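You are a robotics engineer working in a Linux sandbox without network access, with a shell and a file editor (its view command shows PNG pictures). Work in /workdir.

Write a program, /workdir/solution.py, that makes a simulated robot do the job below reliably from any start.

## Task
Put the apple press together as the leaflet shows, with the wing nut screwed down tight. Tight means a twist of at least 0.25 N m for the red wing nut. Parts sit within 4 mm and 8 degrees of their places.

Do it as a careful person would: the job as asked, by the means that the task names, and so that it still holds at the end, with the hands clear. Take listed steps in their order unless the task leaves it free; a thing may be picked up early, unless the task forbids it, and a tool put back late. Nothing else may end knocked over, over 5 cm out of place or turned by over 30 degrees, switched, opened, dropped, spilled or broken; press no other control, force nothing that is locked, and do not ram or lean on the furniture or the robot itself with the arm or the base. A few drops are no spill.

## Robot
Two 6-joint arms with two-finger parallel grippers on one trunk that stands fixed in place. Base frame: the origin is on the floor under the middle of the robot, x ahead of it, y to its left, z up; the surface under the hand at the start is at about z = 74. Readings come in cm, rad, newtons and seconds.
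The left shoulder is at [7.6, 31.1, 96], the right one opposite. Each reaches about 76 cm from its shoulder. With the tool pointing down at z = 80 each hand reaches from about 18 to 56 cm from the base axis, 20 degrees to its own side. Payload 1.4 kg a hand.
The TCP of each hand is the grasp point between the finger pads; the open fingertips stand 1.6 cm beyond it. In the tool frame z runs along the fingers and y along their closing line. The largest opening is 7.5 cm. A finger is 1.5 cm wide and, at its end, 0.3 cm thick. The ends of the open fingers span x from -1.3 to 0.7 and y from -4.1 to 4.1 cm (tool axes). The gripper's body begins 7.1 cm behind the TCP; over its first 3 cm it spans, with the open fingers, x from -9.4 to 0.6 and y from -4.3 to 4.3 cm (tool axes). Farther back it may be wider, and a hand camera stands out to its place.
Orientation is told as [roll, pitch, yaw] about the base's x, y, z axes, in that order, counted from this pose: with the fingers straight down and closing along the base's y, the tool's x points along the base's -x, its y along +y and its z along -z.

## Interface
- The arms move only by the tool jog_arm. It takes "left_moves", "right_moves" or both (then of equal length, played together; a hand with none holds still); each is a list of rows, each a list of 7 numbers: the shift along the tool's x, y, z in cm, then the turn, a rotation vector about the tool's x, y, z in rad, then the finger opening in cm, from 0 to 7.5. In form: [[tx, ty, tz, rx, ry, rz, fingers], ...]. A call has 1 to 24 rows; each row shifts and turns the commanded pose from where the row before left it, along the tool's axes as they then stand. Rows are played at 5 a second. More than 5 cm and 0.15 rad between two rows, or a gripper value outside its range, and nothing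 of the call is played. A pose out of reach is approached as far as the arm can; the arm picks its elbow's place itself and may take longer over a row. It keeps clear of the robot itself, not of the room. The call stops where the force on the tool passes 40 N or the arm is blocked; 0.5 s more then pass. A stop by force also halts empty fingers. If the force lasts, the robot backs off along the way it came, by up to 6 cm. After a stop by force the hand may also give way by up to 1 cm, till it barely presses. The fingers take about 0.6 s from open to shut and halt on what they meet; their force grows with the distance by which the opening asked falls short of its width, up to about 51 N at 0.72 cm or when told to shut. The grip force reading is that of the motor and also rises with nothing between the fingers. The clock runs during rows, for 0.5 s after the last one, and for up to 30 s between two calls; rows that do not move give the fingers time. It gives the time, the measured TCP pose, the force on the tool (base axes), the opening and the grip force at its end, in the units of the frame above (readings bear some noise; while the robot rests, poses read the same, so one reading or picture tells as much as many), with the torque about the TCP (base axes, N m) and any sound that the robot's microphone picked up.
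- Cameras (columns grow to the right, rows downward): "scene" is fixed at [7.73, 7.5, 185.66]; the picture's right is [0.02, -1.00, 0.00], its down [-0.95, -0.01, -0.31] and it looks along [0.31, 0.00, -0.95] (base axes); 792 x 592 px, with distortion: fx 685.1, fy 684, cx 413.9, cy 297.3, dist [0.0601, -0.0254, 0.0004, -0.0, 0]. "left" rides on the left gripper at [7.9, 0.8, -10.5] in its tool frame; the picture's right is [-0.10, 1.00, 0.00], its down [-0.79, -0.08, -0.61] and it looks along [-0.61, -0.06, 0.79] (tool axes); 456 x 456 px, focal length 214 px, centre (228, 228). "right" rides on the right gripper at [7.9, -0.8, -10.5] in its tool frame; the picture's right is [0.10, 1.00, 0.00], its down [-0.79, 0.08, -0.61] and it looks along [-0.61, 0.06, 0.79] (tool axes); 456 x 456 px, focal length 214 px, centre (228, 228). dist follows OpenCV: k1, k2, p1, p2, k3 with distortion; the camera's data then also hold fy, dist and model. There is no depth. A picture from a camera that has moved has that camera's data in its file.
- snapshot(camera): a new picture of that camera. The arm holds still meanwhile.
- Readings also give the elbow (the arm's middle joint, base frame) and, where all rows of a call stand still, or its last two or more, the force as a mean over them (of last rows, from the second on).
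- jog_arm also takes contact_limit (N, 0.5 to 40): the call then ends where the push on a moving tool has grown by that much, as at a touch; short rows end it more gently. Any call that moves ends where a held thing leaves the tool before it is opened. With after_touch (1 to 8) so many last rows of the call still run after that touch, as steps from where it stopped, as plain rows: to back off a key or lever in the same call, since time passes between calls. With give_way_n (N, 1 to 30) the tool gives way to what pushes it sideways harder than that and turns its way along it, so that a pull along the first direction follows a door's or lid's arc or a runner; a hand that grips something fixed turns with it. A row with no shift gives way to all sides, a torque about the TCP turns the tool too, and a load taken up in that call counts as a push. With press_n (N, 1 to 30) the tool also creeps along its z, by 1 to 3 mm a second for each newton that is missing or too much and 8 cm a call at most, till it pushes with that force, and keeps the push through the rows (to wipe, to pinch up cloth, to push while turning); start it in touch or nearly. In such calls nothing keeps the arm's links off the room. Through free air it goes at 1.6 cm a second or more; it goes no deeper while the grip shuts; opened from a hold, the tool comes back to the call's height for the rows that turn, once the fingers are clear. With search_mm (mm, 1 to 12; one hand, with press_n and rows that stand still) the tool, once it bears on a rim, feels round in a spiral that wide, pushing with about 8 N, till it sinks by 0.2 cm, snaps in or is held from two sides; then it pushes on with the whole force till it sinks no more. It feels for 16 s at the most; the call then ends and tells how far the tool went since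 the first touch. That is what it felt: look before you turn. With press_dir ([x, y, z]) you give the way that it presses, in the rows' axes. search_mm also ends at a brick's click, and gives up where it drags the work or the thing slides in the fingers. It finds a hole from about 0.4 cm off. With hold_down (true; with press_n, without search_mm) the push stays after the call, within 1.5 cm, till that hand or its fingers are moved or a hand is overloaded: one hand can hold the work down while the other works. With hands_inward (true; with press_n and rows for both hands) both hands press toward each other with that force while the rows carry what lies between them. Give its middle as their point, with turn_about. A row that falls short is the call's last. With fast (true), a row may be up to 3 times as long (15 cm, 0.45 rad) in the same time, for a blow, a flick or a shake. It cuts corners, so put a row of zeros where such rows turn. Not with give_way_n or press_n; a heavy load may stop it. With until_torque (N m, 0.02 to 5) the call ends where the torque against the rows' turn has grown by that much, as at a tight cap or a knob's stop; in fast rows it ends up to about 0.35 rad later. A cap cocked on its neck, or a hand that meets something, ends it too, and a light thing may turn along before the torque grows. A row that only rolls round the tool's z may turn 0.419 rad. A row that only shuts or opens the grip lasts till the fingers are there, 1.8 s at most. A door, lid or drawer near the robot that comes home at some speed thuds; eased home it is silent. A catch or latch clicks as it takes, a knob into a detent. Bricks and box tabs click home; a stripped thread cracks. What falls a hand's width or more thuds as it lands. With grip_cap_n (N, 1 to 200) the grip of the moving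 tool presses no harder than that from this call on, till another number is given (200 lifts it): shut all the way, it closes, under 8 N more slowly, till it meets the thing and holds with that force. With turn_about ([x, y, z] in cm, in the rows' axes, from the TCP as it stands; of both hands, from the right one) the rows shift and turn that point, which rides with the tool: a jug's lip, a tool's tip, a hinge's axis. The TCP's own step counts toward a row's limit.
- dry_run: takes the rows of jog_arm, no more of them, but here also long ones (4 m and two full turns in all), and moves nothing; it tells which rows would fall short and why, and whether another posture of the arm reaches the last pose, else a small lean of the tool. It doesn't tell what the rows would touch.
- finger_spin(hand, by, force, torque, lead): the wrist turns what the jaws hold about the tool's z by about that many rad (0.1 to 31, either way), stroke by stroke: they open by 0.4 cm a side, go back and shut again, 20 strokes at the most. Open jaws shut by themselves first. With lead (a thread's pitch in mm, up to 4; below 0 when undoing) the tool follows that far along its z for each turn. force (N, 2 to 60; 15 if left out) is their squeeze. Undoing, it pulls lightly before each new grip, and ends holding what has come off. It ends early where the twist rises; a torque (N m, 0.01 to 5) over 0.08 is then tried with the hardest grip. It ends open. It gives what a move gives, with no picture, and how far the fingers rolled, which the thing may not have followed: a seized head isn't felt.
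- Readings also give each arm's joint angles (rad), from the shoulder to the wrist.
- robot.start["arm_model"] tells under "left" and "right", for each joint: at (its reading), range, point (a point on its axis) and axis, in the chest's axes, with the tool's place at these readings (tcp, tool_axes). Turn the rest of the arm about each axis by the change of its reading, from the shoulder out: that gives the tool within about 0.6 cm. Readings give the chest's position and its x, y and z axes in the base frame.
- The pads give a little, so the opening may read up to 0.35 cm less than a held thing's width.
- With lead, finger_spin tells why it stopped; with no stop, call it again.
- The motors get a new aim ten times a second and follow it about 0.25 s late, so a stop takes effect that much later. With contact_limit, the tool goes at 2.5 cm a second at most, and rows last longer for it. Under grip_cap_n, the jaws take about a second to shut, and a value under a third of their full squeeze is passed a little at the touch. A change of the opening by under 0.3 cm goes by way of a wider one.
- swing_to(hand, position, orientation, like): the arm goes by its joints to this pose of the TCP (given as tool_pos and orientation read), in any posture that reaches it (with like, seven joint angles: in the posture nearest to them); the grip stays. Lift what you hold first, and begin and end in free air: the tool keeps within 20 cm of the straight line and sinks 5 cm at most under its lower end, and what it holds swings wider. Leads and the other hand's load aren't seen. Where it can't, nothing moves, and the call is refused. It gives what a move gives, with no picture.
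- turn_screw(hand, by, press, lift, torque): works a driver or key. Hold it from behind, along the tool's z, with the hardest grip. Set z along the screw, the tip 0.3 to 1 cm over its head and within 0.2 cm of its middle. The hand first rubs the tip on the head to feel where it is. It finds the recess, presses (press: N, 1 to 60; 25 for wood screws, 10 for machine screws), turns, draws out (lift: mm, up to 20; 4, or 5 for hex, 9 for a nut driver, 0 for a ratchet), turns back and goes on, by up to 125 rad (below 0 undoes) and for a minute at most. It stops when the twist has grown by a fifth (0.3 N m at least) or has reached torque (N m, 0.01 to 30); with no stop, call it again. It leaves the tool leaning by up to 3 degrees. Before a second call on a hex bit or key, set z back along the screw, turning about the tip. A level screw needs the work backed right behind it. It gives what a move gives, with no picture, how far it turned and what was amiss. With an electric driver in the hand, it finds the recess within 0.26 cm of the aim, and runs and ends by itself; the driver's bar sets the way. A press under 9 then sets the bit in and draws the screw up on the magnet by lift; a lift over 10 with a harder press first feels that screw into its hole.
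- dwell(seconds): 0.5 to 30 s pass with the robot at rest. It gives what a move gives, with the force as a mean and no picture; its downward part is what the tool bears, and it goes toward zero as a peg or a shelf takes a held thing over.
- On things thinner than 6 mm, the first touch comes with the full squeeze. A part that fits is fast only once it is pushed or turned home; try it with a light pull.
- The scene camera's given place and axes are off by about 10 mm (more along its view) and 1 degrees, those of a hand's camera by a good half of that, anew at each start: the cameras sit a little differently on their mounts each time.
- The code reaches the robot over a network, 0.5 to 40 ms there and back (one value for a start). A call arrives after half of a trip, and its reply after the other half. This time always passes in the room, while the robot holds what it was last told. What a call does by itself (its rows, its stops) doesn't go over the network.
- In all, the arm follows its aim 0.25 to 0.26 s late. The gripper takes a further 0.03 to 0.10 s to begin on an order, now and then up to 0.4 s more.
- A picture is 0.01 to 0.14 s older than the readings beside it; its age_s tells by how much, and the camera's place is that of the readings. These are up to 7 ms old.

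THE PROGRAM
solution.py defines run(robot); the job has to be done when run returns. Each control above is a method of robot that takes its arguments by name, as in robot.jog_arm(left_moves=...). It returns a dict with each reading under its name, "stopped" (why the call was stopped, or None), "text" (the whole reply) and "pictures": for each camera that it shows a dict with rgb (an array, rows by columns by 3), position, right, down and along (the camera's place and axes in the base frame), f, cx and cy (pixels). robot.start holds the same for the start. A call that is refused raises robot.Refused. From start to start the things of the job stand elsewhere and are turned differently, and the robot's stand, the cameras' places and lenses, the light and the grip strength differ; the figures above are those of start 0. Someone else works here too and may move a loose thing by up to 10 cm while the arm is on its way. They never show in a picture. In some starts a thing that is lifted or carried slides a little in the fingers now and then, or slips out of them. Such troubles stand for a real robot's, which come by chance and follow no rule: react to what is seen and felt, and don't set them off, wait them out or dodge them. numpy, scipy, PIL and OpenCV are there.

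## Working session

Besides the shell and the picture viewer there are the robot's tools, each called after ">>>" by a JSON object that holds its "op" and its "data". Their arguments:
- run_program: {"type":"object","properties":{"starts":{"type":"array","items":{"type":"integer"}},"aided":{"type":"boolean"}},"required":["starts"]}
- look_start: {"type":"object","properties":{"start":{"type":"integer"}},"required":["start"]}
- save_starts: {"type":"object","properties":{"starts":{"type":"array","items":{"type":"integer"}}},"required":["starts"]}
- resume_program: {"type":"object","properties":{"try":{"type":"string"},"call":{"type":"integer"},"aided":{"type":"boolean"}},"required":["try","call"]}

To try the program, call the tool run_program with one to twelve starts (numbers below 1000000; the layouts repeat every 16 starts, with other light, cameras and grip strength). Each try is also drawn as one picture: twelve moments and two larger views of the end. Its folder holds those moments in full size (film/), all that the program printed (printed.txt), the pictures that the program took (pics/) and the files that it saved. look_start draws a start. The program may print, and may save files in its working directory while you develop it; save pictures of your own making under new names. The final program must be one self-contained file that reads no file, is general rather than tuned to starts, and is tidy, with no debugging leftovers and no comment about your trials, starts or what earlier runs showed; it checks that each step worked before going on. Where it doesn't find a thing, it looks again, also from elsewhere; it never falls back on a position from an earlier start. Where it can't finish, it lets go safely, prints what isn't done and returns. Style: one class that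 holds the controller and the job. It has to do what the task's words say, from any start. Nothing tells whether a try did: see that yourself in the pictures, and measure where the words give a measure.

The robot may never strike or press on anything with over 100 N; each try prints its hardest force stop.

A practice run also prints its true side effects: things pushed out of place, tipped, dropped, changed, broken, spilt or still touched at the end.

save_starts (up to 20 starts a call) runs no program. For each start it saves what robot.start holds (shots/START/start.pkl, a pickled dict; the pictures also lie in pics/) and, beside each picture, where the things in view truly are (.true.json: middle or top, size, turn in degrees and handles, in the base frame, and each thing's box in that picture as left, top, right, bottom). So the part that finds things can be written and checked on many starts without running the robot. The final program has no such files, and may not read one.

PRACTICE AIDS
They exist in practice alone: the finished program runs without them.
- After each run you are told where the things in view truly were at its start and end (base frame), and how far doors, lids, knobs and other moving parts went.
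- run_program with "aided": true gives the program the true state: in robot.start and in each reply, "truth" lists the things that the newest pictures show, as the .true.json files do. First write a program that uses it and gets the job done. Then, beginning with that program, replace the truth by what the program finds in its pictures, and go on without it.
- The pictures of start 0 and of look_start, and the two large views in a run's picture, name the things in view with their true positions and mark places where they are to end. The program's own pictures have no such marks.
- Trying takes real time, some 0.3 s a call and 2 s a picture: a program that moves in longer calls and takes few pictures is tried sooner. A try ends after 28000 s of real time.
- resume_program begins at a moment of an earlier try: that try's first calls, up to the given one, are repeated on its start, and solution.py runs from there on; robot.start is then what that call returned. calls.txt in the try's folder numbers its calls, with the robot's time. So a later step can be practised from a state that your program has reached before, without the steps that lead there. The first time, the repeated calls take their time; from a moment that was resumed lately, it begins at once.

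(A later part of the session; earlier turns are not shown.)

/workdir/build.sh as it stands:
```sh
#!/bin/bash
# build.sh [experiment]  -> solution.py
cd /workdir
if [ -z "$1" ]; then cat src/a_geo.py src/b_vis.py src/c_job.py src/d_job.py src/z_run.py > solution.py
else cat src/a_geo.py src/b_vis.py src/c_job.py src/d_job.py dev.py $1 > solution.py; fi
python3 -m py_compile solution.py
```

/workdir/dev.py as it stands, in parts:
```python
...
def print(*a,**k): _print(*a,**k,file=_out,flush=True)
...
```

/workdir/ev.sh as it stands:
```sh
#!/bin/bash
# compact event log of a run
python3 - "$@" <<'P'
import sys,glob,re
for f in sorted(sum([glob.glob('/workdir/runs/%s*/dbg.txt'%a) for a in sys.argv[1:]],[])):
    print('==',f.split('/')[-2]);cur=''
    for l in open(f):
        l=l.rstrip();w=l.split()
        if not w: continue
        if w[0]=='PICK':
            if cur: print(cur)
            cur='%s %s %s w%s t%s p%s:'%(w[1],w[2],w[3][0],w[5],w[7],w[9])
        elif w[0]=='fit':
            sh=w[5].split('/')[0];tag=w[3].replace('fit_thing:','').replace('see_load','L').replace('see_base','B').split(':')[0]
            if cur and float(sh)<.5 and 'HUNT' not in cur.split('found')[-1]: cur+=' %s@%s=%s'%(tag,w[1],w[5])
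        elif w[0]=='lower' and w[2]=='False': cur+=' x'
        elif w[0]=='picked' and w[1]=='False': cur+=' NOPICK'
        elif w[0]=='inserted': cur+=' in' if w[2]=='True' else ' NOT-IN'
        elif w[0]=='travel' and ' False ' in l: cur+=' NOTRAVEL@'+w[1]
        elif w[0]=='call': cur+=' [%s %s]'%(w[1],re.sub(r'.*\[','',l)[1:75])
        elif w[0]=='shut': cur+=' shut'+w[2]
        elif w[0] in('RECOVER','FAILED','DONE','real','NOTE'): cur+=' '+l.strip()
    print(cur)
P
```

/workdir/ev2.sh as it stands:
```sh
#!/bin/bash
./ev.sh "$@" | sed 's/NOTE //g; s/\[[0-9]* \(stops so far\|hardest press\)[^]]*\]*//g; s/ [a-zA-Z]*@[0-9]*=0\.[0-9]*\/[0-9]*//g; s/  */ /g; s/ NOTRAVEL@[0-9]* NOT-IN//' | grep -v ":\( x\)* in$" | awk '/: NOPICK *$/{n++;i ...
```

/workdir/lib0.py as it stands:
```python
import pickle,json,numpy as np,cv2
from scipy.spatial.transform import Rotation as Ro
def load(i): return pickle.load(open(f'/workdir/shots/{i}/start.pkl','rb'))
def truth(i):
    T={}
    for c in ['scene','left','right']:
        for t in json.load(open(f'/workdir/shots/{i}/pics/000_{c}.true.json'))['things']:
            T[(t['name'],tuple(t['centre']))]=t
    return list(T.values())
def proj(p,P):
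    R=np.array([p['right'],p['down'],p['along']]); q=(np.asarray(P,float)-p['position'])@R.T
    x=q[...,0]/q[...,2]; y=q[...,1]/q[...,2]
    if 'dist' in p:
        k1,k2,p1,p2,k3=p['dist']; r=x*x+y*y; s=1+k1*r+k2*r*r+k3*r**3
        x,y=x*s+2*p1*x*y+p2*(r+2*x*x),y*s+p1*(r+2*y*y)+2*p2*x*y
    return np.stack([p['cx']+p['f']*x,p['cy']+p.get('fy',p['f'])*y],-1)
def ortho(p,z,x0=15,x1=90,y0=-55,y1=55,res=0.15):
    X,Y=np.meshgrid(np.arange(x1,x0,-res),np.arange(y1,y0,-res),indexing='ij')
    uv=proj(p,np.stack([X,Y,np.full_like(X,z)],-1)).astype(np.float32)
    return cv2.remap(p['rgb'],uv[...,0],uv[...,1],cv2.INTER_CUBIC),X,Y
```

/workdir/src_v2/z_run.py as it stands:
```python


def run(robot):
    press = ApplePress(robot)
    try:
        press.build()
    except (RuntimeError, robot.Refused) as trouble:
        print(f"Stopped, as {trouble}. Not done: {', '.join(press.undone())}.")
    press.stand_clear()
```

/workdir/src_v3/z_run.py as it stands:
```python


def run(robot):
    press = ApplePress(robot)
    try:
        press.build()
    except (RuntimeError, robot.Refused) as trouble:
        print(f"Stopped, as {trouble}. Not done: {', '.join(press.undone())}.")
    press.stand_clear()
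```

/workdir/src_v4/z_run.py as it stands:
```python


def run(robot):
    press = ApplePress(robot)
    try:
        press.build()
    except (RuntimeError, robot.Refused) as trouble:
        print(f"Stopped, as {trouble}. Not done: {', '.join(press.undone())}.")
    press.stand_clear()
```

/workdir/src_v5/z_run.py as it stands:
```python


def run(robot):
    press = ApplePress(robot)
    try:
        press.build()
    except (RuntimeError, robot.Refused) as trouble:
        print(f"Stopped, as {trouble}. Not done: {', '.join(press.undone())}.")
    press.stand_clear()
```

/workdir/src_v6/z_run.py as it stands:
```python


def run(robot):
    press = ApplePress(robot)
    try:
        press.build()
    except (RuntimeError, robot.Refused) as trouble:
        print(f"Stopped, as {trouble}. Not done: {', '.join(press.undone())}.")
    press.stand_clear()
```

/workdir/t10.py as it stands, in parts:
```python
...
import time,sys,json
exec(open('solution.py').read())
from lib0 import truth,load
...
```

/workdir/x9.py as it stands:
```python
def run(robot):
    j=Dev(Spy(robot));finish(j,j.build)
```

```bash
cd /workdir && ./build.sh && (timeout 570 python3 t10.py 0 1 2 3 4 5 6 7 > o1.txt 2>&1 & timeout 570 python3 t10.py 8 9 10 11 12 13 14 15 > o2.txt 2>&1; wait); cat o1.txt o2.txt | wc; cat o1.txt o2.txt | grep -o "NOWAY\|FAIL\|relay [lr]\|FBLIND" | sort | uniq -c; head -c 900 o1.txt; tail -5 t10.py
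```

```text
     16     521    3740
     21 FBLIND
      1 NOWAY
      1 relay l
0 7rT50:20 |6rT55:12 4c/2s|8lT40:9 |9lT30:8 |0lT30:8 |1lT30:7 |5lT45:7 |4lT30:6 6c/2s|3lT30:6 |2lT30:5 FBLIND,5c/2s|hoo l25:4 e0.2 |pla r25:3 e4.8 |spa r25:2 e2.7 |spa r25:0 |col r25:3 e0.6 |nut r25:3  | strokes right 30 75
1 7rT75:35 5c/2s|6rT75:24 4c/2s|8lT65:18 |9lT40:15 |0lT35:14 |5lT45:14 |4lT35:12 |2l25:12 |3lT30:11 FBLIND|1lT35:6 FBLIND|hoo l35:4 e0.2 |pla r55:5 e6.7 |spa r50:4 e3.6 |spa r50:2 |col l45:5 e0.6 |nut r50:5  | strokes left 55 20
2 7rT50:20 3c/2s|6rT30:21 4c/2s|5rT35:20 |4lT45:20 |8lT60:19 |9lT45:16 |0lT40:15 |1rT45:13 |2rT55:10 4c/2s|3lT40:6 2cFBLIND,3c/2s|hoo l40:4 e0.2 |pla r30:3 e5.7 |spa r30:1 e2.7 |spa r30:0 |col r30:4 e0.6 |nut r40:4  | strokes right 40 70
3 7rT35:12 3c/2s|6rT40:11 5c/3s|8lT40:9 |5lT45:8 6c/3s|4lT30:7 |3lT30:7 |2lT30:6 |9lT30:6 |0lT30:6 |1lT30:5 FBLIND|hoo l20:4 e0.2 |pla r25:3 e4.8 |spa r25:1 e2.7 |spa r25:0 |col r25:3 e0.6 |nut r25:4  | stroke        eye=carry(seat@w.hold.frame,j.mount[h][:3,3])+2.5*UP;bl=k=='stave' and hidden(j.solids(th),eye,carry(seat,[(0,0,-2),UP])).any();a+='FBLIND'*int(bl)
        j.note(th,seat);th.place=w.place;j.reading[h+'_gripper_width']=w.hold.width+.9
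        setp(j,h,shifted(seat@w.hold.frame,(3.3+w.early if w.place<11 else max(3.3,94.75-(seat@w.hold.frame)[2,3]))*UP))
        out.append('%s%s%d:%.0f%s %s'%(w.place if k=='stave' else k[:3]+' ',h[0]+('T' if w.hold.width==1.2 else ''),round(np.arccos(-w.hold.frame[2,2])/DEG),w.cost,' e%.1f'%w.early if w.early else '',','.join(x for x in(a,b,c) if 'F' in x or '/' in x))+(' plan%.0fs'%dt if dt>6 else ''))
    h,hold,first=j.plan_strokes();print(i,'|'.join(out),'| strokes',h,round(np.arccos(-hold.frame[2,2])/DEG),round(first/DEG),flush=True)
```

```bash
cd /workdir && grep -h "NOWAY\|relay" o1.txt o2.txt | cut -c1-400; cp solution.py /tmp/new.py; cat src_v6/[a-d]*.py src_v6/z_run.py > /tmp/old.py; for n in $(grep -h "NOWAY" o1.txt o2.txt | cut -d' ' -f1); do sed "s#solution.py#/tmp/old.py#" t10.py > /tmp/t10o.py; PYTHONPATH=. python3 /tmp/t10o.py $n; done
```

```text
8 7rT75:46 6c/2s|relay l [42.  9.] 1 plan2s|6rT45:26 |2l30:24 |8lT70:23 |9lT45:19 |0lT35:18 |5lT55:17 6c/2s|4lT40:15 7c/2s|3lT35:14 FBLIND|1lT50:8 e0.6 FBLIND|hoo l40:4 e0.2 |pla r50:4 e6.7 |spa r50:3 e3.6 |spa r50:1 |col r45:5 e0.6 |nut l45:4  | strokes left 65 15
13 7rT40:19 6c/2s|6rT20:10 |8lT30:7 |9lT30:7 |5lT35:9 5c/4s|0lT30:8 |4lT20:8 5c/2s|1lT20:8 |3lT15:7 5c/2s|2lT10:6 FBLIND,5c/2s|hoo l10:3 e0.2 |pla r20:2 e4.8 |spa r25:1 e2.7 |spa r25:0 |col r15:3 e0.6 |nut NOWAY | strokes right 25 80Traceback (most recent call last):
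  File "/tmp/t10o.py", line 3, in <module>
    exec(open('/tmp/old.py').read())
    ~~~~^^^^^^^^^^^^^^^^^^^^^^^^^^^^
  File "<string>", line 9, in <module>
ModuleNotFoundError: No module named 'cv2'
```

```bash
cd /workdir && sed "s#solution.py#/tmp/old.py#" t10.py > t10o.py; python3 t10o.py 13 | cut -c180-; python3 - <<'EOF'
from lib0 import truth
print([(t['name'],t['centre'],t['yaw']) for t in truth(13) if 'stave' not in t['name']])
EOF
```

```text
0 |col r15:3 e0.6 |nut NOWAY | strokes right 25 80
[('steel hoop', [58.1, 31.8, 74.9], -122.0), ('round pressing plate', [37.7, -23.5, 76.1], -8.0), ('spacer block', [61.7, -36.5, 75.7], 21.0), ('spacer block', [33.2, -35.5, 75.7], 107.0), ('brass thrust collar', [53.1, -25.7, 74.6], 44.0)]
```

```bash
cd /workdir && cp -r src src_v7 && ./build.sh x9.py
```

```text
(no output)
```

>>> {"op": "run_program", "data": {"starts": [80,81,82,84,87,88], "aided": true}}

```text
start 80: the program ran to its end; ended at 1283 s after 769 calls; force stops 0; side effects: none; picture: runs/032_start80/film.png
truly, at the start (base frame, cm): beech stave middle [44.8, 30.9, 80.0], turned -101.0 degrees; beech stave middle [44.0, 26.7, 80.0], turned -101.0 degrees; beech stave middle [43.3, 22.6, 80.0], turned -101.0 degrees; beech stave middle [42.5, 18.5, 80.0], turned -101.0 degrees; beech stave middle [41.7, 14.3, 80.0], turned -101.0 degrees; beech stave middle [38.9, 32.0, 80.0], turned -101.0 degrees; beech stave middle [38.1, 27.8, 80.0], turned -101.0 degrees; beech stave middle [37.4, 23.7, 80.0], turned -101.0 degrees; beech stave middle [36.6, 19.6, 80.0], turned -101.0 degrees; beech stave middle [35.8, 15.4, 80.0], turned -101.0 degrees; steel hoop middle [57.1, 15.8, 74.9], turned 90.0 degrees; round pressing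 plate middle [42.3, -25.1, 76.1], turned -16.0 degrees; spacer block middle [36.5, -35.9, 75.7], turned -136.0 degrees; spacer block middle [56.1, -20.1, 75.7], turned -73.0 degrees; brass thrust collar middle [31.6, -11.3, 74.6], turned -32.0 degrees; red wing nut middle [45.5, -43.9, 75.5], turned -56.0 degrees
truly, at the end (base frame, cm): beech stave middle [46.2, -8.2, 83.0], turned -126.0 degrees; beech stave middle [55.0, -1.7, 83.0], turned -161.0 degrees; beech stave middle [46.1, 1.1, 83.0], turned -54.0 degrees; beech stave middle [52.9, -8.1, 83.0], turned -54.0 degrees; beech stave middle [49.5, -9.3, 83.0], turned -90.0 degrees; beech stave middle [44.0, -5.3, 83.0], turned -163.0 degrees; beech stave middle [44.0, -1.7, 83.0], turned 161.0 degrees; beech stave middle [49.5, 2.2, 83.0], turned -90.0 degrees; beech stave middle [55.0, -5.2, 83.0], turned -18.0 degrees; steel hoop middle [49.4, -3.6, 87.3], turned 84.0 degrees; round pressing plate middle [49.5, -3.4, 80.1], turned 23.0 degrees; spacer block middle [49.6, -3.5, 87.5], turned -123.0 degrees; spacer block middle [49.4, -3.5, 84.0], turned -66.0 degrees; brass thrust collar middle [49.5, -3.5, 89.9], turned -40.0 degrees; red wing nut middle [49.5, -3.5, 92.0], turned -18.0 degrees; stave stand middle [40.3, 23.1, 75.4], turned -101.0 degrees

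start 81: the program ran to its end; ended at 1240 s after 727 calls; force stops 0; side effects: none; picture: runs/032_start81/film.png
truly, at the start (base frame, cm): beech stave middle [51.0, 38.8, 80.0], turned -81.0 degrees; beech stave middle [51.6, 34.6, 80.0], turned -81.0 degrees; beech stave middle [52.3, 30.5, 80.0], turned -81.0 degrees; beech stave middle [52.9, 26.3, 80.0], turned -81.0 degrees; beech stave middle [53.6, 22.2, 80.0], turned -81.0 degrees; beech stave middle [45.0, 37.8, 80.0], turned -81.0 degrees; beech stave middle [45.7, 33.7, 80.0], turned -81.0 degrees; beech stave middle [46.4, 29.5, 80.0], turned -81.0 degrees; beech stave middle [47.0, 25.4, 80.0], turned -81.0 degrees; beech stave middle [47.7, 21.2, 80.0], turned -81.0 degrees; steel hoop middle [68.7, 37.8, 74.9], turned 161.0 degrees; round pressing plate middle [64.6, -13.7, 76.1], turned 112.0 degrees; spacer block middle [45.1, -33.0, 75.7], turned 69.0 degrees; spacer block middle [55.1, -24.1, 75.7], turned -1.0 degrees; brass thrust collar middle [52.5, -15.7, 74.6], turned 88.0 degrees; red wing nut middle [64.4, -24.6, 75.5], turned -34.0 degrees
truly, at the end (base frame, cm): beech stave middle [63.0, 11.2, 83.0], turned -126.0 degrees; beech stave middle [56.1, 1.8, 83.0], turned -127.0 degrees; beech stave middle [54.0, 4.7, 83.0], turned -162.0 degrees; beech stave middle [56.1, 11.2, 83.0], turned -54.0 degrees; beech stave middle [65.1, 8.3, 83.0], turned -162.0 degrees; beech stave middle [59.6, 0.7, 83.0], turned -89.0 degrees; beech stave middle [54.0, 8.2, 83.0], turned -18.0 degrees; beech stave middle [62.9, 1.8, 83.0], turned -54.0 degrees; beech stave middle [65.1, 4.8, 83.0], turned -18.0 degrees; steel hoop middle [59.6, 6.5, 87.3], turned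 141.0 degrees; round pressing plate middle [59.5, 6.5, 80.1], turned 116.0 degrees; spacer block middle [59.5, 6.6, 84.0], turned 104.0 degrees; spacer block middle [59.5, 6.5, 87.5], turned 23.0 degrees; brass thrust collar middle [59.5, 6.5, 89.9], turned 90.0 degrees; red wing nut middle [59.5, 6.5, 92.0], turned 15.0 degrees; stave stand middle [49.3, 30.0, 75.4], turned -81.0 degrees

start 82: the program ran to its end; ended at 1242 s after 744 calls; force stops 0; side effects: none; picture: runs/032_start82/film.png
truly, at the start (base frame, cm): beech stave middle [43.9, 26.5, 80.0], turned -93.0 degrees; beech stave middle [43.7, 22.3, 80.0], turned -93.0 degrees; beech stave middle [43.4, 18.1, 80.0], turned -93.0 degrees; beech stave middle [43.2, 13.9, 80.0], turned -93.0 degrees; beech stave middle [42.9, 9.7, 80.0], turned -93.0 degrees; beech stave middle [37.9, 26.9, 80.0], turned -93.0 degrees; beech stave middle [37.7, 22.7, 80.0], turned -93.0 degrees; beech stave middle [37.4, 18.5, 80.0], turned -93.0 degrees; beech stave middle [37.2, 14.3, 80.0], turned -93.0 degrees; beech stave middle [36.9, 10.1, 80.0], turned -93.0 degrees; steel hoop middle [58.5, 14.5, 74.9], turned 148.0 degrees; round pressing plate middle [52.4, -44.1, 76.1], turned -158.0 degrees; spacer block middle [43.4, -25.0, 75.7], turned 150.0 degrees; spacer block middle [60.3, -31.1, 75.7], turned 22.0 degrees; brass thrust collar middle [42.1, -34.6, 74.6], turned 164.0 degrees; red wing nut middle [69.0, -34.9, 75.5], turned -16.0 degrees
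truly, at the end (base frame, cm): beech stave middle [59.9, -6.7, 83.0], turned -162.0 degrees; beech stave middle [54.5, -2.7, 83.0], turned -90.0 degrees; beech stave middle [48.9, -10.3, 83.0], turned -162.0 degrees; beech stave middle [51.1, -3.7, 83.0], turned -54.0 degrees; beech stave middle [60.0, -10.2, 83.0], turned -17.0 degrees; beech stave middle [57.9, -3.8, 83.0], turned -126.0 degrees; beech stave middle [51.1, -13.2, 83.0], turned -126.0 degrees; beech stave middle [49.0, -6.7, 83.0], turned -16.0 degrees; beech stave middle [54.5, -14.2, 83.0], turned -90.0 degrees; beech stave middle [57.9, -13.1, 83.0], turned -55.0 degrees; steel hoop middle [54.6, -8.6, 87.3], turned 146.0 degrees; round pressing plate middle [54.6, -8.5, 80.1], turned -143.0 degrees; spacer block middle [54.6, -8.4, 84.0], turned 155.0 degrees; spacer block middle [54.5, -8.4, 87.5], turned 36.0 degrees; brass thrust collar middle [54.4, -8.4, 89.9], turned 171.0 degrees; red wing nut middle [54.5, -8.5, 92.0], turned -30.0 degrees

start 84: the program ran to its end; ended at 1199 s after 733 calls; force stops 0; side effects: none; picture: runs/032_start84/film.png
truly, at the start (base frame, cm): beech stave middle [50.9, 32.3, 80.0], turned -93.0 degrees; beech stave middle [50.7, 28.1, 80.0], turned -93.0 degrees; beech stave middle [50.4, 23.9, 80.0], turned -93.0 degrees; beech stave middle [50.2, 19.7, 80.0], turned -93.0 degrees; beech stave middle [50.0, 15.6, 80.0], turned -93.0 degrees; beech stave middle [44.9, 32.7, 80.0], turned -93.0 degrees; beech stave middle [44.7, 28.5, 80.0], turned -93.0 degrees; beech stave middle [44.4, 24.3, 80.0], turned -93.0 degrees; beech stave middle [44.2, 20.1, 80.0], turned -93.0 degrees; beech stave middle [44.0, 15.9, 80.0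], turned -93.0 degrees; steel hoop middle [64.7, 20.0, 74.9], turned -160.0 degrees; round pressing plate middle [68.9, -27.3, 76.1], turned -180.0 degrees; spacer block middle [47.4, -30.4, 75.7], turned -110.0 degrees; spacer block middle [59.3, -18.1, 75.7], turned 12.0 degrees; brass thrust collar middle [48.7, -19.4, 74.6], turned -131.0 degrees; red wing nut middle [40.3, -5.2, 75.5], turned -161.0 degrees
truly, at the end (base frame, cm): beech stave middle [56.1, -8.2, 83.0], turned -127.0 degrees; beech stave middle [63.0, 1.2, 83.0], turned -126.0 degrees; beech stave middle [54.0, -1.7, 83.0], turned -18.0 degrees; beech stave middle [54.0, -5.3, 83.0], turned -162.0 degrees; beech stave middle [62.9, -8.1, 83.0], turned -54.0 degrees; beech stave middle [59.5, -9.3, 83.0], turned -90.0 degrees; beech stave middle [65.1, -1.7, 83.0], turned -162.0 degrees; beech stave middle [59.5, 2.3, 83.0], turned -90.0 degrees; beech stave middle [56.1, 1.2, 83.0], turned -54.0 degrees; beech stave middle [65.0, -5.2, 83.0], turned -18.0 degrees; steel hoop middle [59.7, -3.6, 87.3], turned -149.0 degrees; round pressing plate middle [59.5, -3.4, 80.1], turned -165.0 degrees; spacer block middle [59.5, -3.4, 84.0], turned -109.0 degrees; spacer block middle [59.5, -3.4, 87.5], turned 27.0 degrees; brass thrust collar middle [59.5, -3.5, 89.9], turned -129.0 degrees; red wing nut middle [59.5, -3.5, 92.0], turned 175.0 degrees

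start 87: the program ran to its end; ended at 1206 s after 710 calls; force stops 0; side effects: none; picture: runs/032_start87/film.png
truly, at the start (base frame, cm): beech stave middle [37.3, 31.3, 80.0], turned -88.0 degrees; beech stave middle [37.5, 27.1, 80.0], turned -88.0 degrees; beech stave middle [37.6, 22.9, 80.0], turned -88.0 degrees; beech stave middle [37.8, 18.7, 80.0], turned -88.0 degrees; beech stave middle [38.0, 14.5, 80.0], turned -88.0 degrees; beech stave middle [31.3, 31.0, 80.0], turned -88.0 degrees; beech stave middle [31.5, 26.8, 80.0], turned -88.0 degrees; beech stave middle [31.7, 22.6, 80.0], turned -88.0 degrees; beech stave middle [31.8, 18.4, 80.0], turned -88.0 degrees; beech stave middle [32.0, 14.2, 80.0], turned -88.0 degrees; steel hoop middle [57.1, 22.4, 74.9], turned 94.0 degrees; round pressing plate middle [34.5, -26.5, 76.1], turned -98.0 degrees; spacer block middle [61.1, -39.0, 75.7], turned -68.0 degrees; spacer block middle [31.5, -9.9, 75.7], turned -168.0 degrees; brass thrust collar middle [45.7, -37.3, 74.6], turned -177.0 degrees; red wing nut middle [61.0, -29.6, 75.5], turned -105.0 degrees
truly, at the end (base frame, cm): beech stave middle [55.0, -1.7, 83.0], turned -163.0 degrees; beech stave middle [46.1, -8.2, 83.0], turned -127.0 degrees; beech stave middle [52.9, 1.2, 83.0], turned -126.0 degrees; beech stave middle [54.9, -5.3, 83.0], turned -18.0 degrees; beech stave middle [49.5, 2.2, 83.0], turned -90.0 degrees; beech stave middle [46.1, 1.2, 83.0], turned -55.0 degrees; beech stave middle [44.0, -5.3, 83.0], turned -163.0 degrees; beech stave middle [44.0, -1.7, 83.0], turned 162.0 degrees; beech stave middle [52.9, -8.2, 83.0], turned -54.0 degrees; steel hoop middle [49.4, -3.5, 87.3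], turned 98.0 degrees; round pressing plate middle [49.5, -3.5, 80.1], turned -92.0 degrees; spacer block middle [49.6, -3.4, 87.5], turned -59.0 degrees; spacer block middle [49.6, -3.5, 84.0], turned -164.0 degrees; brass thrust collar middle [49.5, -3.6, 89.9], turned -154.0 degrees; red wing nut middle [49.5, -3.5, 92.0], turned -133.0 degrees; stave stand middle [34.7, 22.8, 75.4], turned -88.0 degrees

start 88: the program ran to its end; ended at 1466 s after 881 calls; force stops 0; side effects: none; picture: runs/032_start88/film.png
truly, at the start (base frame, cm): beech stave middle [51.2, 39.1, 80.0], turned -89.0 degrees; beech stave middle [51.2, 34.9, 80.0], turned -89.0 degrees; beech stave middle [51.2, 30.7, 80.0], turned -89.0 degrees; beech stave middle [51.3, 26.5, 80.0], turned -89.0 degrees; beech stave middle [51.3, 22.3, 80.0], turned -89.0 degrees; beech stave middle [45.2, 39.0, 80.0], turned -89.0 degrees; beech stave middle [45.2, 34.8, 80.0], turned -89.0 degrees; beech stave middle [45.2, 30.6, 80.0], turned -89.0 degrees; beech stave middle [45.3, 26.4, 80.0], turned -89.0 degrees; beech stave middle [45.3, 22.2, 80.0], turned -89.0 degrees; steel hoop middle [67.0, 22.3, 74.9], turned -171.0 degrees; round pressing plate middle [55.9, -23.9, 76.1], turned 4.0 degrees; spacer block middle [43.7, -36.1, 75.7], turned -76.0 degrees; spacer block middle [71.4, -31.6, 75.7], turned 6.0 degrees; brass thrust collar middle [67.5, -22.2, 74.6], turned 170.0 degrees; red wing nut middle [51.6, -38.5, 75.5], turned -10.0 degrees
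truly, at the end (base frame, cm): beech stave middle [63.0, 6.2, 83.0], turned -126.0 degrees; beech stave middle [59.6, 7.3, 83.0], turned -90.0 degrees; beech stave middle [56.1, -3.1, 83.0], turned -126.0 degrees; beech stave middle [56.1, 6.1, 83.0], turned -54.0 degrees; beech stave middle [62.9, -3.2, 83.0], turned -54.0 degrees; beech stave middle [54.0, 3.3, 83.0], turned 162.0 degrees; beech stave middle [65.0, 3.3, 83.0], turned -162.0 degrees; beech stave middle [59.5, -4.3, 83.0], turned -89.0 degrees; beech stave middle [54.0, -0.3, 83.0], turned -162.0 degrees; beech stave middle [65.0, -0.2, 83.0], turned -18.0 degrees; steel hoop middle [59.7, 1.4, 87.3], turned -173.0 degrees; round pressing plate middle [59.5, 1.5, 80.1], turned 13.0 degrees; spacer block middle [59.5, 1.6, 84.0], turned -38.0 degrees; spacer block middle [59.6, 1.6, 87.5], turned 35.0 degrees; brass thrust collar middle [59.4, 1.5, 89.9], turned 179.0 degrees; red wing nut middle [59.5, 1.5, 92.0], turned -2.0 degrees
```

```bash
cd /workdir; W=300 ./ev2.sh 032_start | head -70; for s in 80 81 82 84 87 88; do tail -2 runs/032_start$s/printed.txt | cut -c1-300; done
```

```text
== 032_start80
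548 nut r w2.5 t25 p15: thread@577 True in [579 right hand out of reach, approached as far as the arm can: row 3 (row 3: j] HUNT nut@606 id [48. -4. 94.] found@614 [49.13 -4.76 91.53] lean 2 [([49.5, -3.5, 93.0], 32.0, 0)] [748 stopped in row 14 (right hand): the torque grew by the amount asked; the
== 032_start81
542 nut r w2.5 t50 p15: cross@561 True slid [ 1. 1.4 -0. -0.1 -0.1 0.1] thread@579 True in [581 right hand out of reach, approached as far as the arm can: row 4 (row 4: t] [718 stopped in row 7 (left hand): the torque grew by the amount asked; the com] DONE real 1868 s sim 1232 s
== 032_start82
242 stave r w1.2 t50 p1: x x cross@284 True [ 0.6 -0.3 1.2 -0.5 0.7 0.2] x in
442 spacer r w5.2 t30 p12: cross@458 True slid [-0.3 -0.2 0.2 -0. -0.3 -0.1] in
540 nut r w2.5 t45 p15: thread@565 False cross@573 True slid [-1.2 0.9 0.6 0.1 -0.1 0.1] thread@591 True in [732 stopped in row 2 (right hand): the torque grew by the amount asked; the co] DONE real 1870 s sim 1235 s
== 032_start84
392 plate r w4.0 t45 p11: in x
523 nut r w2.5 t40 p15: thread@549 True in [692 stopped in row 21 (right hand): the torque grew by the amount asked; the c] [717 stopped in row 2 (right hand): the torque grew by the amount asked; the co] DONE real 1861 s sim 1191 s
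== 032_start87
488 nut r w2.5 t45 p15: thread@516 False thread@535 False cross@543 True [ 3.4 3.2 0.8 0.3 -0.3 0. ] thread@562 True in [697 stopped in row 4 (right hand): the torque grew by the amount asked; the co] DONE real 1855 s sim 1199 s
== 032_start88
124 stave l w1.2 t25 pmove: setdown@132 True
185 stave l w1.2 t70 p8: cross@203 True slid [-2.1 8.2 0. 0.9 0.1 0.1] in
287 stave l w1.2 t55 p5: x x cross@328 True [-0.2 0.4 2.6 -0.3 -0. -0.1] x x x cross@373 True [-0.7 0.2 2. -0.1 0.6 0.1] x in
402 stave l w1.2 t40 p4: x x cross@439 True [-0.3 0.9 2.3 -0.4 -0.5 0.2] x in
469 stave l w1.2 t40 p3: [480 left hand out of reach, approached as far as the arm can: row 1 (row 1: th] in
690 nut r w2.5 t45 p15: thread@717 True in [719 right hand out of reach, approached as far as the arm can: row 3 (row 3: t] [720 right hand out of reach, approached as far as the arm can: row 1 (row 1: t] [721 right hand out of reach, approached as far as the arm can: row 1 (row 1: t] [722 right han
```

View /workdir/runs/032_start80/film.png

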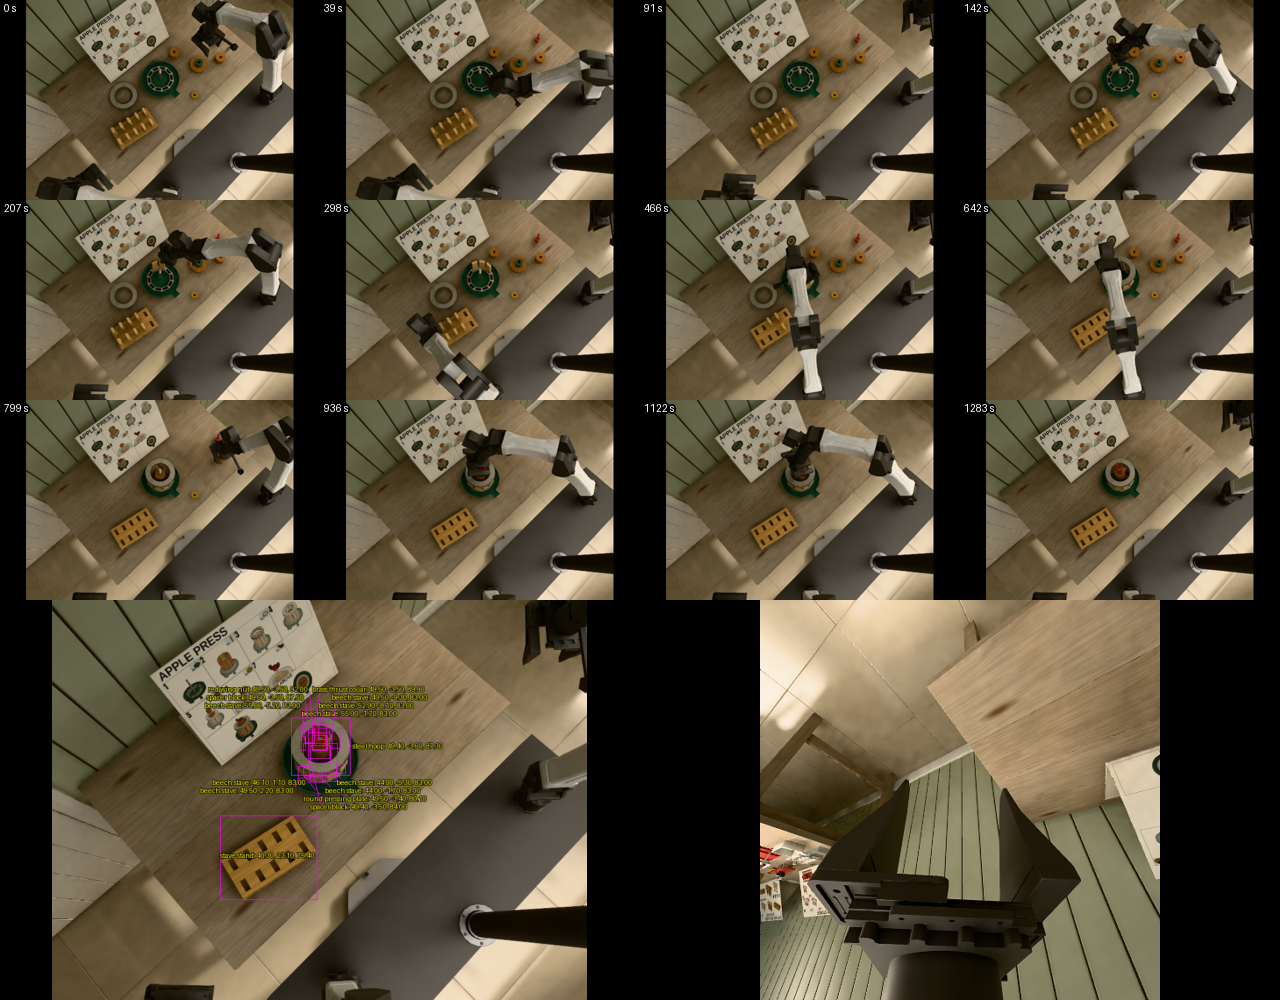

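```bash
cd /workdir && awk '/thread@577/{f=1} f' runs/032_start80/dbg.txt | head -42 | cut -c1-230
```

```text
NOTE thread@577 True
  inserted 577 True
   call 579 jog_arm None ['right hand out of reach, approached as far as the arm can: row 3 (row 3: joint 4 at its end (1 is at the shoulder); short by 0.4 cm and 0.0 rad)']
  judge True nut [49.12 -4.54 91.52] base [49.12 -4.54] lean 0.0 [([49.5, -3.5, 93.0], 25.0, 0)]
  step None 101 s
KEPT screw call 579
  travel 583 right [49.04 -4.83 96.95] True 6.1s t=925 off [-0.01 -0.03  0.12 -0.1  -0.45 -0.27]
   fit 590 right fit_thing:nut share 0.39/106 [-0.13 -0.08  0.18  0.07 -0.03 -1.82] sd [0.6 0.9 0.5 0.2 0.2 1.7]
   nut False [49.12 -4.54 91.52] -32 [([49.5, -3.5, 93.0], 27.0, 0)]
   fit 595 right fit_thing:nut share 0.39/106 [-0.13 -0.16  0.12  0.05 -0.01  2.6 ] sd [0.6 0.9 0.5 0.2 0.2 2.3]
   nut False [49.12 -4.54 91.52] -32 [([49.5, -3.5, 93.0], 32.0, 0)]
   fit 600 right fit_thing:nut share 0.38/110 [ 0.01 -0.18  0.12  0.08 -0.   -5.1 ] sd [0.5 0.8 0.5 0.2 0.2 1.8]
   nut False [49.12 -4.54 91.52] -32 [([49.6, -3.5, 93.0], 32.0, 0)]
   fit 605 right fit_thing:nut share 0.42/106 [-0.11 -0.1   0.16  0.05 -0.01 -2.47] sd [0.5 0.8 0.4 0.2 0.2 1.5]
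   nut False [49.12 -4.54 91.52] -32 [([49.5, -3.5, 93.0], 32.0, 0)]
  step None 47 s
NOTE HUNT nut@606
KEPT hunt606 call 606
  travel 608 right [ 24. -47. 104.] True 4.9s t=959 off [-0.05 -0.03 -0.04 -0.04 -0.28 -0.05]
NOTE id [48. -4. 94.]
  travel 611 right [ 42.62  -9.03 105.28] True 2.9s t=972 off [-0.07 -0.07  0.04  0.06 -0.07 -0.31]
  travel 613 right [ 42.19   0.92 100.88] True 3.2s t=979 off [-0.03  0.05  0.04  0.16 -0.09  0.42]
  recognise 614 [48.   -5.   93.25] (array([49.13, -4.76, 91.53]), array([0.01, 0.03, 1.  ])) 9s
  judge True nut [49.13 -4.76 91.53] base [49.12 -4.54] lean 1.7 [([49.5, -3.5, 93.0], 32.0, 0)]
NOTE found@614 [49.13 -4.76 91.53] lean 2 [([49.5, -3.5, 93.0], 32.0, 0)]
KEPT screw call 614
  travel 617 right [49.06 -5.05 96.97] True 3.4s t=997 off [ 0.06  0.02  0.14 -0.08 -0.35 -0.51]
   fit 620 right fit_thing:nut share 0.68/84 [-0.11  0.16  0.1   0.07 -0.01 -0.72] sd [0.9 0.6 0.6 0.2 0.2 0.3]
   nut True [49.02 -4.6  91.63] -151 [([49.5, -3.5, 93.0], 32.0, 0)]
   swivel 622 -46 True 2.4 0.11 [49.02 -4.6  91.63] -151
   swivel 627 -90 True 5.94 0.05 [49.02 -4.6  91.61] 164
   swivel 632 -91 True 2.43 0.04 [49.02 -4.6  91.56] 75
   swivel 637 -90 True 5.94 0.08 [49.02 -4.6  91.52] -16
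   fit 641 right fit_thing:nut share 0.72/91 [ 0.17 -0.18  0.02  0.05 -0.03  0.05] sd [0.3 1.  0.6 0.2 0.2 0.2]
   nut True [49.19 -4.79 91.5 ] -105 [([49.5, -3.5, 92.9], 77.0, 0)]
   swivel 643 -91 True 2.43 0.1 [49.19 -4.79 91.5 ] -105
   swivel 648 -91 True 5.94 0.11 [49.19 -4.79 91.46] 165
   swivel 653 -91 True 2.43 0.11 [49.19 -4.79 91.41] 75
   swivel 658 -91 True 5.94 0.09 [49.19 -4.79 91.37] -15
   fit 662 right fit_thing:nut share 0.73/94 [-0.06 -0.25  0.03 -0.02  0.02  0.11] sd [0.2 0.9 0.5 0.2 0.2 0.3]
   nut True [49.13 -5.04 91.35] -105 [([49.5, -3.5, 92.7], 77.0, 0)]
   swivel 664 -91 True 2.43 0.09 [49.13 -5.04 91.35] -105
```

```bash
cd /workdir && awk '/PICK 287/{f=1} /PICK 402/{f=0} f' runs/032_start88/dbg.txt | grep -v "see_base\|travel" | cut -c1-190 | head -48
```

```text
PICK 287 stave left w 1.2 tilt 55 place 5 early 0.0 cost 16.7 [45.76 30.16 79.97]
   fit 290 left fit_thing:rack share 0.65/240 [-0.1  -0.1  -0.08  0.25  0.07 -0.03] sd [0.2 0.1 0.1 0.  0.1 0.1]
   fit 290 left <genexpr>:stave share 0.81/78 [ 0.06  0.01 -0.    0.26  0.4  -0.07] sd [1.2 0.1 0.5 0.1 0.9 0.5]
   fit 290 left <genexpr>:stave share 0.82/78 [ 0.06  0.01 -0.01  0.29  0.42 -0.05] sd [1.2 0.1 0.5 0.1 0.9 0.4]
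  picked True 1.1
   fit 298 left see_load:stave share 0.60/67 [ 0.06 -0.09  0.03 -0.75 -0.53  0.07] sd [1.  0.1 0.3 0.2 1.3 0.7]
   fit 298 left see_load:stave share 0.61/68 [-0.01 -0.09  0.04 -0.84 -1.54 -0.03] sd [1.8 0.2 0.4 0.3 2.2 0.6]
   fit 298 left see_load:stave share 0.61/68 [-0.14 -0.07  0.07 -1.03 -3.07 -0.08] sd [2.7 0.3 0.6 0.3 3.1 0.7]
   sight 298 free [-4.69 -6.48 27.79 -0.59 -0.8  -1.1 ]  [([59.0, -5.0, 85.7], -91.0, 0)]
   lower 18.0 True  [ 0.09  0.72 17.37  0.09 -0.03  0.28] [-0.4, 0.3, -0.2]
   lower 8.5 False [17, 16, 15] [ 1.84  0.21 14.95  0.25 -0.44  0.01] [1.8, -2.4, 5.4]
   fit 309 left see_load:stave share 0.75/66 [-0.03 -0.05  0.02  0.71  0.18 -0.54] sd [1.1 0.1 0.3 0.2 1.3 0.5]
   fit 309 left see_load:stave share 0.75/66 [-0.02 -0.06  0.02  0.77  0.42 -0.44] sd [1.8 0.2 0.5 0.2 2.4 0.5]
   fit 309 left see_load:stave share 0.77/66 [ 0.11 -0.06 -0.01  0.78  2.35 -0.55] sd [2.2 0.2 0.5 0.3 3.6 0.6]
   sight 309 free [ 1.04  0.46 25.4   1.1  -0.17 -0.54]  [([59.6, -4.2, 85.5], -90.0, 1)]
   lower 18.0 True  [ 0.98 -0.31 19.88 -0.19 -0.23  0.03] [-0.6, 1.6, 1.5]
   lower 8.5 False [17, 16, 15, 14, 14] [ 1.45 -0.63 13.76 -0.28 -0.68  0.17] [0.8, -2.6, 6.7]
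   fit 322 left see_load:stave share 0.76/66 [-0.03 -0.01  0.    0.15 -0.04  0.17] sd [1.  0.1 0.3 0.2 1.3 0.5]
   fit 322 left see_load:stave share 0.76/66 [-0.05 -0.01  0.01  0.16 -0.36  0.13] sd [1.8 0.1 0.4 0.2 2.3 0.5]
   fit 322 left see_load:stave share 0.76/66 [-0.09 -0.01  0.02  0.12 -0.98  0.1 ] sd [2.5 0.2 0.6 0.2 3.4 0.5]
   sight 322 free [ 0.35  0.31 23.21  0.09 -0.39  0.39]  [([59.6, -4.2, 85.3], -89.0, 1)]
   fit 326 right fit_thing:stave share 0.82/75 [-0.11 -0.07 -0.   -0.09  0.16 -0.1 ] sd [0.3 1.9 1.  0.6 0.3 0.6]
NOTE cross@328 True  [-0.2  0.4  2.6 -0.3 -0.  -0.1]
   fit 329 left see_load:stave share 0.71/66 [ 0.05 -0.01 -0.01  0.07 -0.21 -0.07] sd [0.5 0.1 0.3 0.2 0.5 0.4]
   sight 329 free [ 1.3   0.5  26.1  -0.07 -0.61  0.13]  [([59.7, -4.2, 85.5], -89.0, 0)]
   lower 18.0 True  [ 0.13 -0.09 17.79  0.08 -0.09  0.3 ] [0.5, -0.5, 1.4]
   lower 8.5 False [15, 14, 14, 13] [ 1.02  0.38 13.33  0.31 -0.39  0.12] [0.9, -2.7, 7.6]
   fit 341 left see_load:stave share 0.73/66 [ 0.04 -0.01 -0.02  0.08 -0.17  0.16] sd [0.5 0.1 0.3 0.2 0.5 0.4]
   sight 341 free [-0.47  1.65 25.35  0.46  0.06  0.16]  [([59.5, -4.1, 85.4], -89.0, 1)]
   lower 18.0 True  [ 1.02 -0.23 19.62 -0.2  -0.5  -0.31] [-0.1, 0.1, -0.6]
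   lower 8.5 False [18, 16, 14, 14, 14] [ 2.07 -0.46 13.61  0.03 -0.62 -0.27] [2.8, -3.3, 5.9]
   fit 354 left see_load:stave share 0.71/66 [ 0.04 -0.01 -0.02  0.01 -0.15 -0.09] sd [0.5 0.1 0.3 0.2 0.5 0.4]
   sight 354 free [-0.74  0.1  27.12  0.23 -0.29 -0.52]  [([59.5, -4.3, 85.7], -90.0, 1)]
   lower 18.0 True  [ 0.04 -0.47 18.36 -0.28  0.07  0.14] [0.1, -0.7, 1.4]
   lower 8.5 False [15, 14, 14, 13] [-0.07 -0.37 13.08  0.22 -0.28 -0.01] [-8.3, 3.6, 6.0]
   fit 367 left see_load:stave share 0.77/67 [ 0.02 -0.01 -0.02  0.05 -0.1   0.03] sd [0.5 0.1 0.2 0.2 0.5 0.4]
   sight 367 free [ 2.31  0.31 23.98  0.15 -0.16  0.15]  [([59.8, -4.2, 85.3], -89.0, 1)]
   fit 371 right fit_thing:stave share 0.76/99 [-0.1   0.02 -0.01  0.02  0.74  0.04] sd [0.6 2.1 1.1 0.6 0.3 0.6]
NOTE cross@373 True  [-0.7  0.2  2.  -0.1  0.6  0.1]
   fit 374 left see_load:stave share 0.71/66 [ 0.06 -0.    0.02 -0.06 -0.2  -0.02] sd [0.7 0.1 0.5 0.2 0.5 0.4]
   sight 374 free [ 2.48  0.11 26.59  0.1   0.32  0.17]  [([59.9, -4.2, 85.5], -89.0, 1)]
   lower 18.0 True  [ 0.23  0.8  18.29 -0.18  0.04 -0.03] [1.7, -1.2, 1.3]
   lower 8.5 False [17, 16, 15] [ 0.58  1.12 15.32  0.07 -0.36  0.3 ] [-0.7, -1.2, 4.2]
   fit 384 left see_load:stave share 0.73/66 [ 0.05 -0.01  0.01 -0.   -0.17 -0.07] sd [0.7 0.1 0.5 0.2 0.5 0.4]
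   sight 384 free [ 0.25  1.02 26.01  0.02 -0.28  0.04]  [([59.6, -4.2, 85.5], -89.0, 0)]
   lower 18.0 True  [ 0.09 -0.3  17.87 -0.04  0.01  0.06] [0.0, -0.6, 1.7]
   lower 8.5 True [15, 14, 12, 9] [ 0.53 -0.84  9.49 -0.12 -0.1   0.08] [-4.0, 3.3, -0.5]
   lower -3.0 True [7, 4, 0, -1] [ 1.5   0.08 -0.58 -0.12 -0.22  0.19] [-4.6, 3.9, 1.2]
```

```bash
cd /workdir && awk '/PICK 548/{f=1} /thread@577/{f=0} f' runs/032_start80/dbg.txt | grep -v "see_base\|travel" | cut -c1-190 | head -30; grep -h "judge True nut\|^   nut" runs/032_start8[1-8]/dbg.txt | grep -A1 judge | cut -c1-150
```

```text
PICK 548 nut right w 2.5 tilt 25 place 15 early 0.0 cost 3.4 [ 44.22 -44.94  74.  ]
   fit 552 right fit_thing:nut share 0.74/99 [-0.68  0.02  0.02  0.01 -0.02  0.53] sd [0.4 0.6 0.6 0.3 0.3 0.3]
  picked True 2.43
   fit 560 right see_load:nut share 0.54/62 [-0.04  0.09 -0.04  0.05  0.2  -0.35] sd [0.7 0.2 0.4 0.5 0.4 0.3]
   fit 560 right see_load:nut share 0.63/58 [ 0.09  0.06 -0.14 -0.65  0.96 -0.4 ] sd [1.3 0.4 0.7 1.  0.4 0.4]
   fit 560 right see_load:nut share 0.66/60 [ 0.07  0.05 -0.14 -1.61  1.   -1.29] sd [1.3 0.4 0.7 1.  0.4 0.3]
   sight 560 free [ 1.31  0.04 13.88  0.03  0.37 -1.01]  [([49.9, -3.5, 94.3], -1.0, 1)]
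   lower 4.3 True  [-1.4  -0.37  4.04 -0.24  0.24  0.23] [4.5, 2.0, 0.1]
   lower -5.0 True [2, 1, 0] [-1.11 -1.86  0.43 -0.14  0.24 -0.01] [0.3, -0.7, 8.8]
   swivel 569 -30 True 2.43 0.08 [ 43.54 -44.92  74.02] 123
  judge True nut [59.02  6.61 91.52] base [59.02  6.61] lean 0.0 [([59.5, 6.5, 93.0], 15.0, 0)]
   nut True [58.94  6.6  91.46] 15 [([59.5, 6.5, 93.0], 15.0, 0)]
--
  judge True nut [54.74 -6.51 91.52] base [54.74 -6.51] lean 0.0 [([54.5, -8.5, 93.0], -29.0, 0)]
   nut True [54.65 -6.78 91.48] -110 [([54.5, -8.5, 93.0], -113.0, 0)]
--
  judge True nut [59.27 -3.64 91.52] base [59.27 -3.64] lean 0.0 [([59.5, -3.5, 93.0], -180.0, 0)]
   nut True [59.25 -3.67 91.41] 0 [([59.5, -3.5, 93.0], -180.0, 0)]
--
  judge True nut [48.84 -4.42 91.52] base [48.84 -4.42] lean 0.0 [([49.5, -3.5, 93.0], -134.0, 0)]
   nut True [48.69 -4.47 91.68] 45 [([49.5, -3.5, 93.0], -134.0, 0)]
--
  judge True nut [59.43  0.54 91.52] base [59.43  0.54] lean 0.0 [([59.5, 1.5, 93.0], 0.0, 0)]
   nut True [59.48  0.61 91.36] -1 [([59.5, 1.5, 93.0], 0.0, 0)]
```

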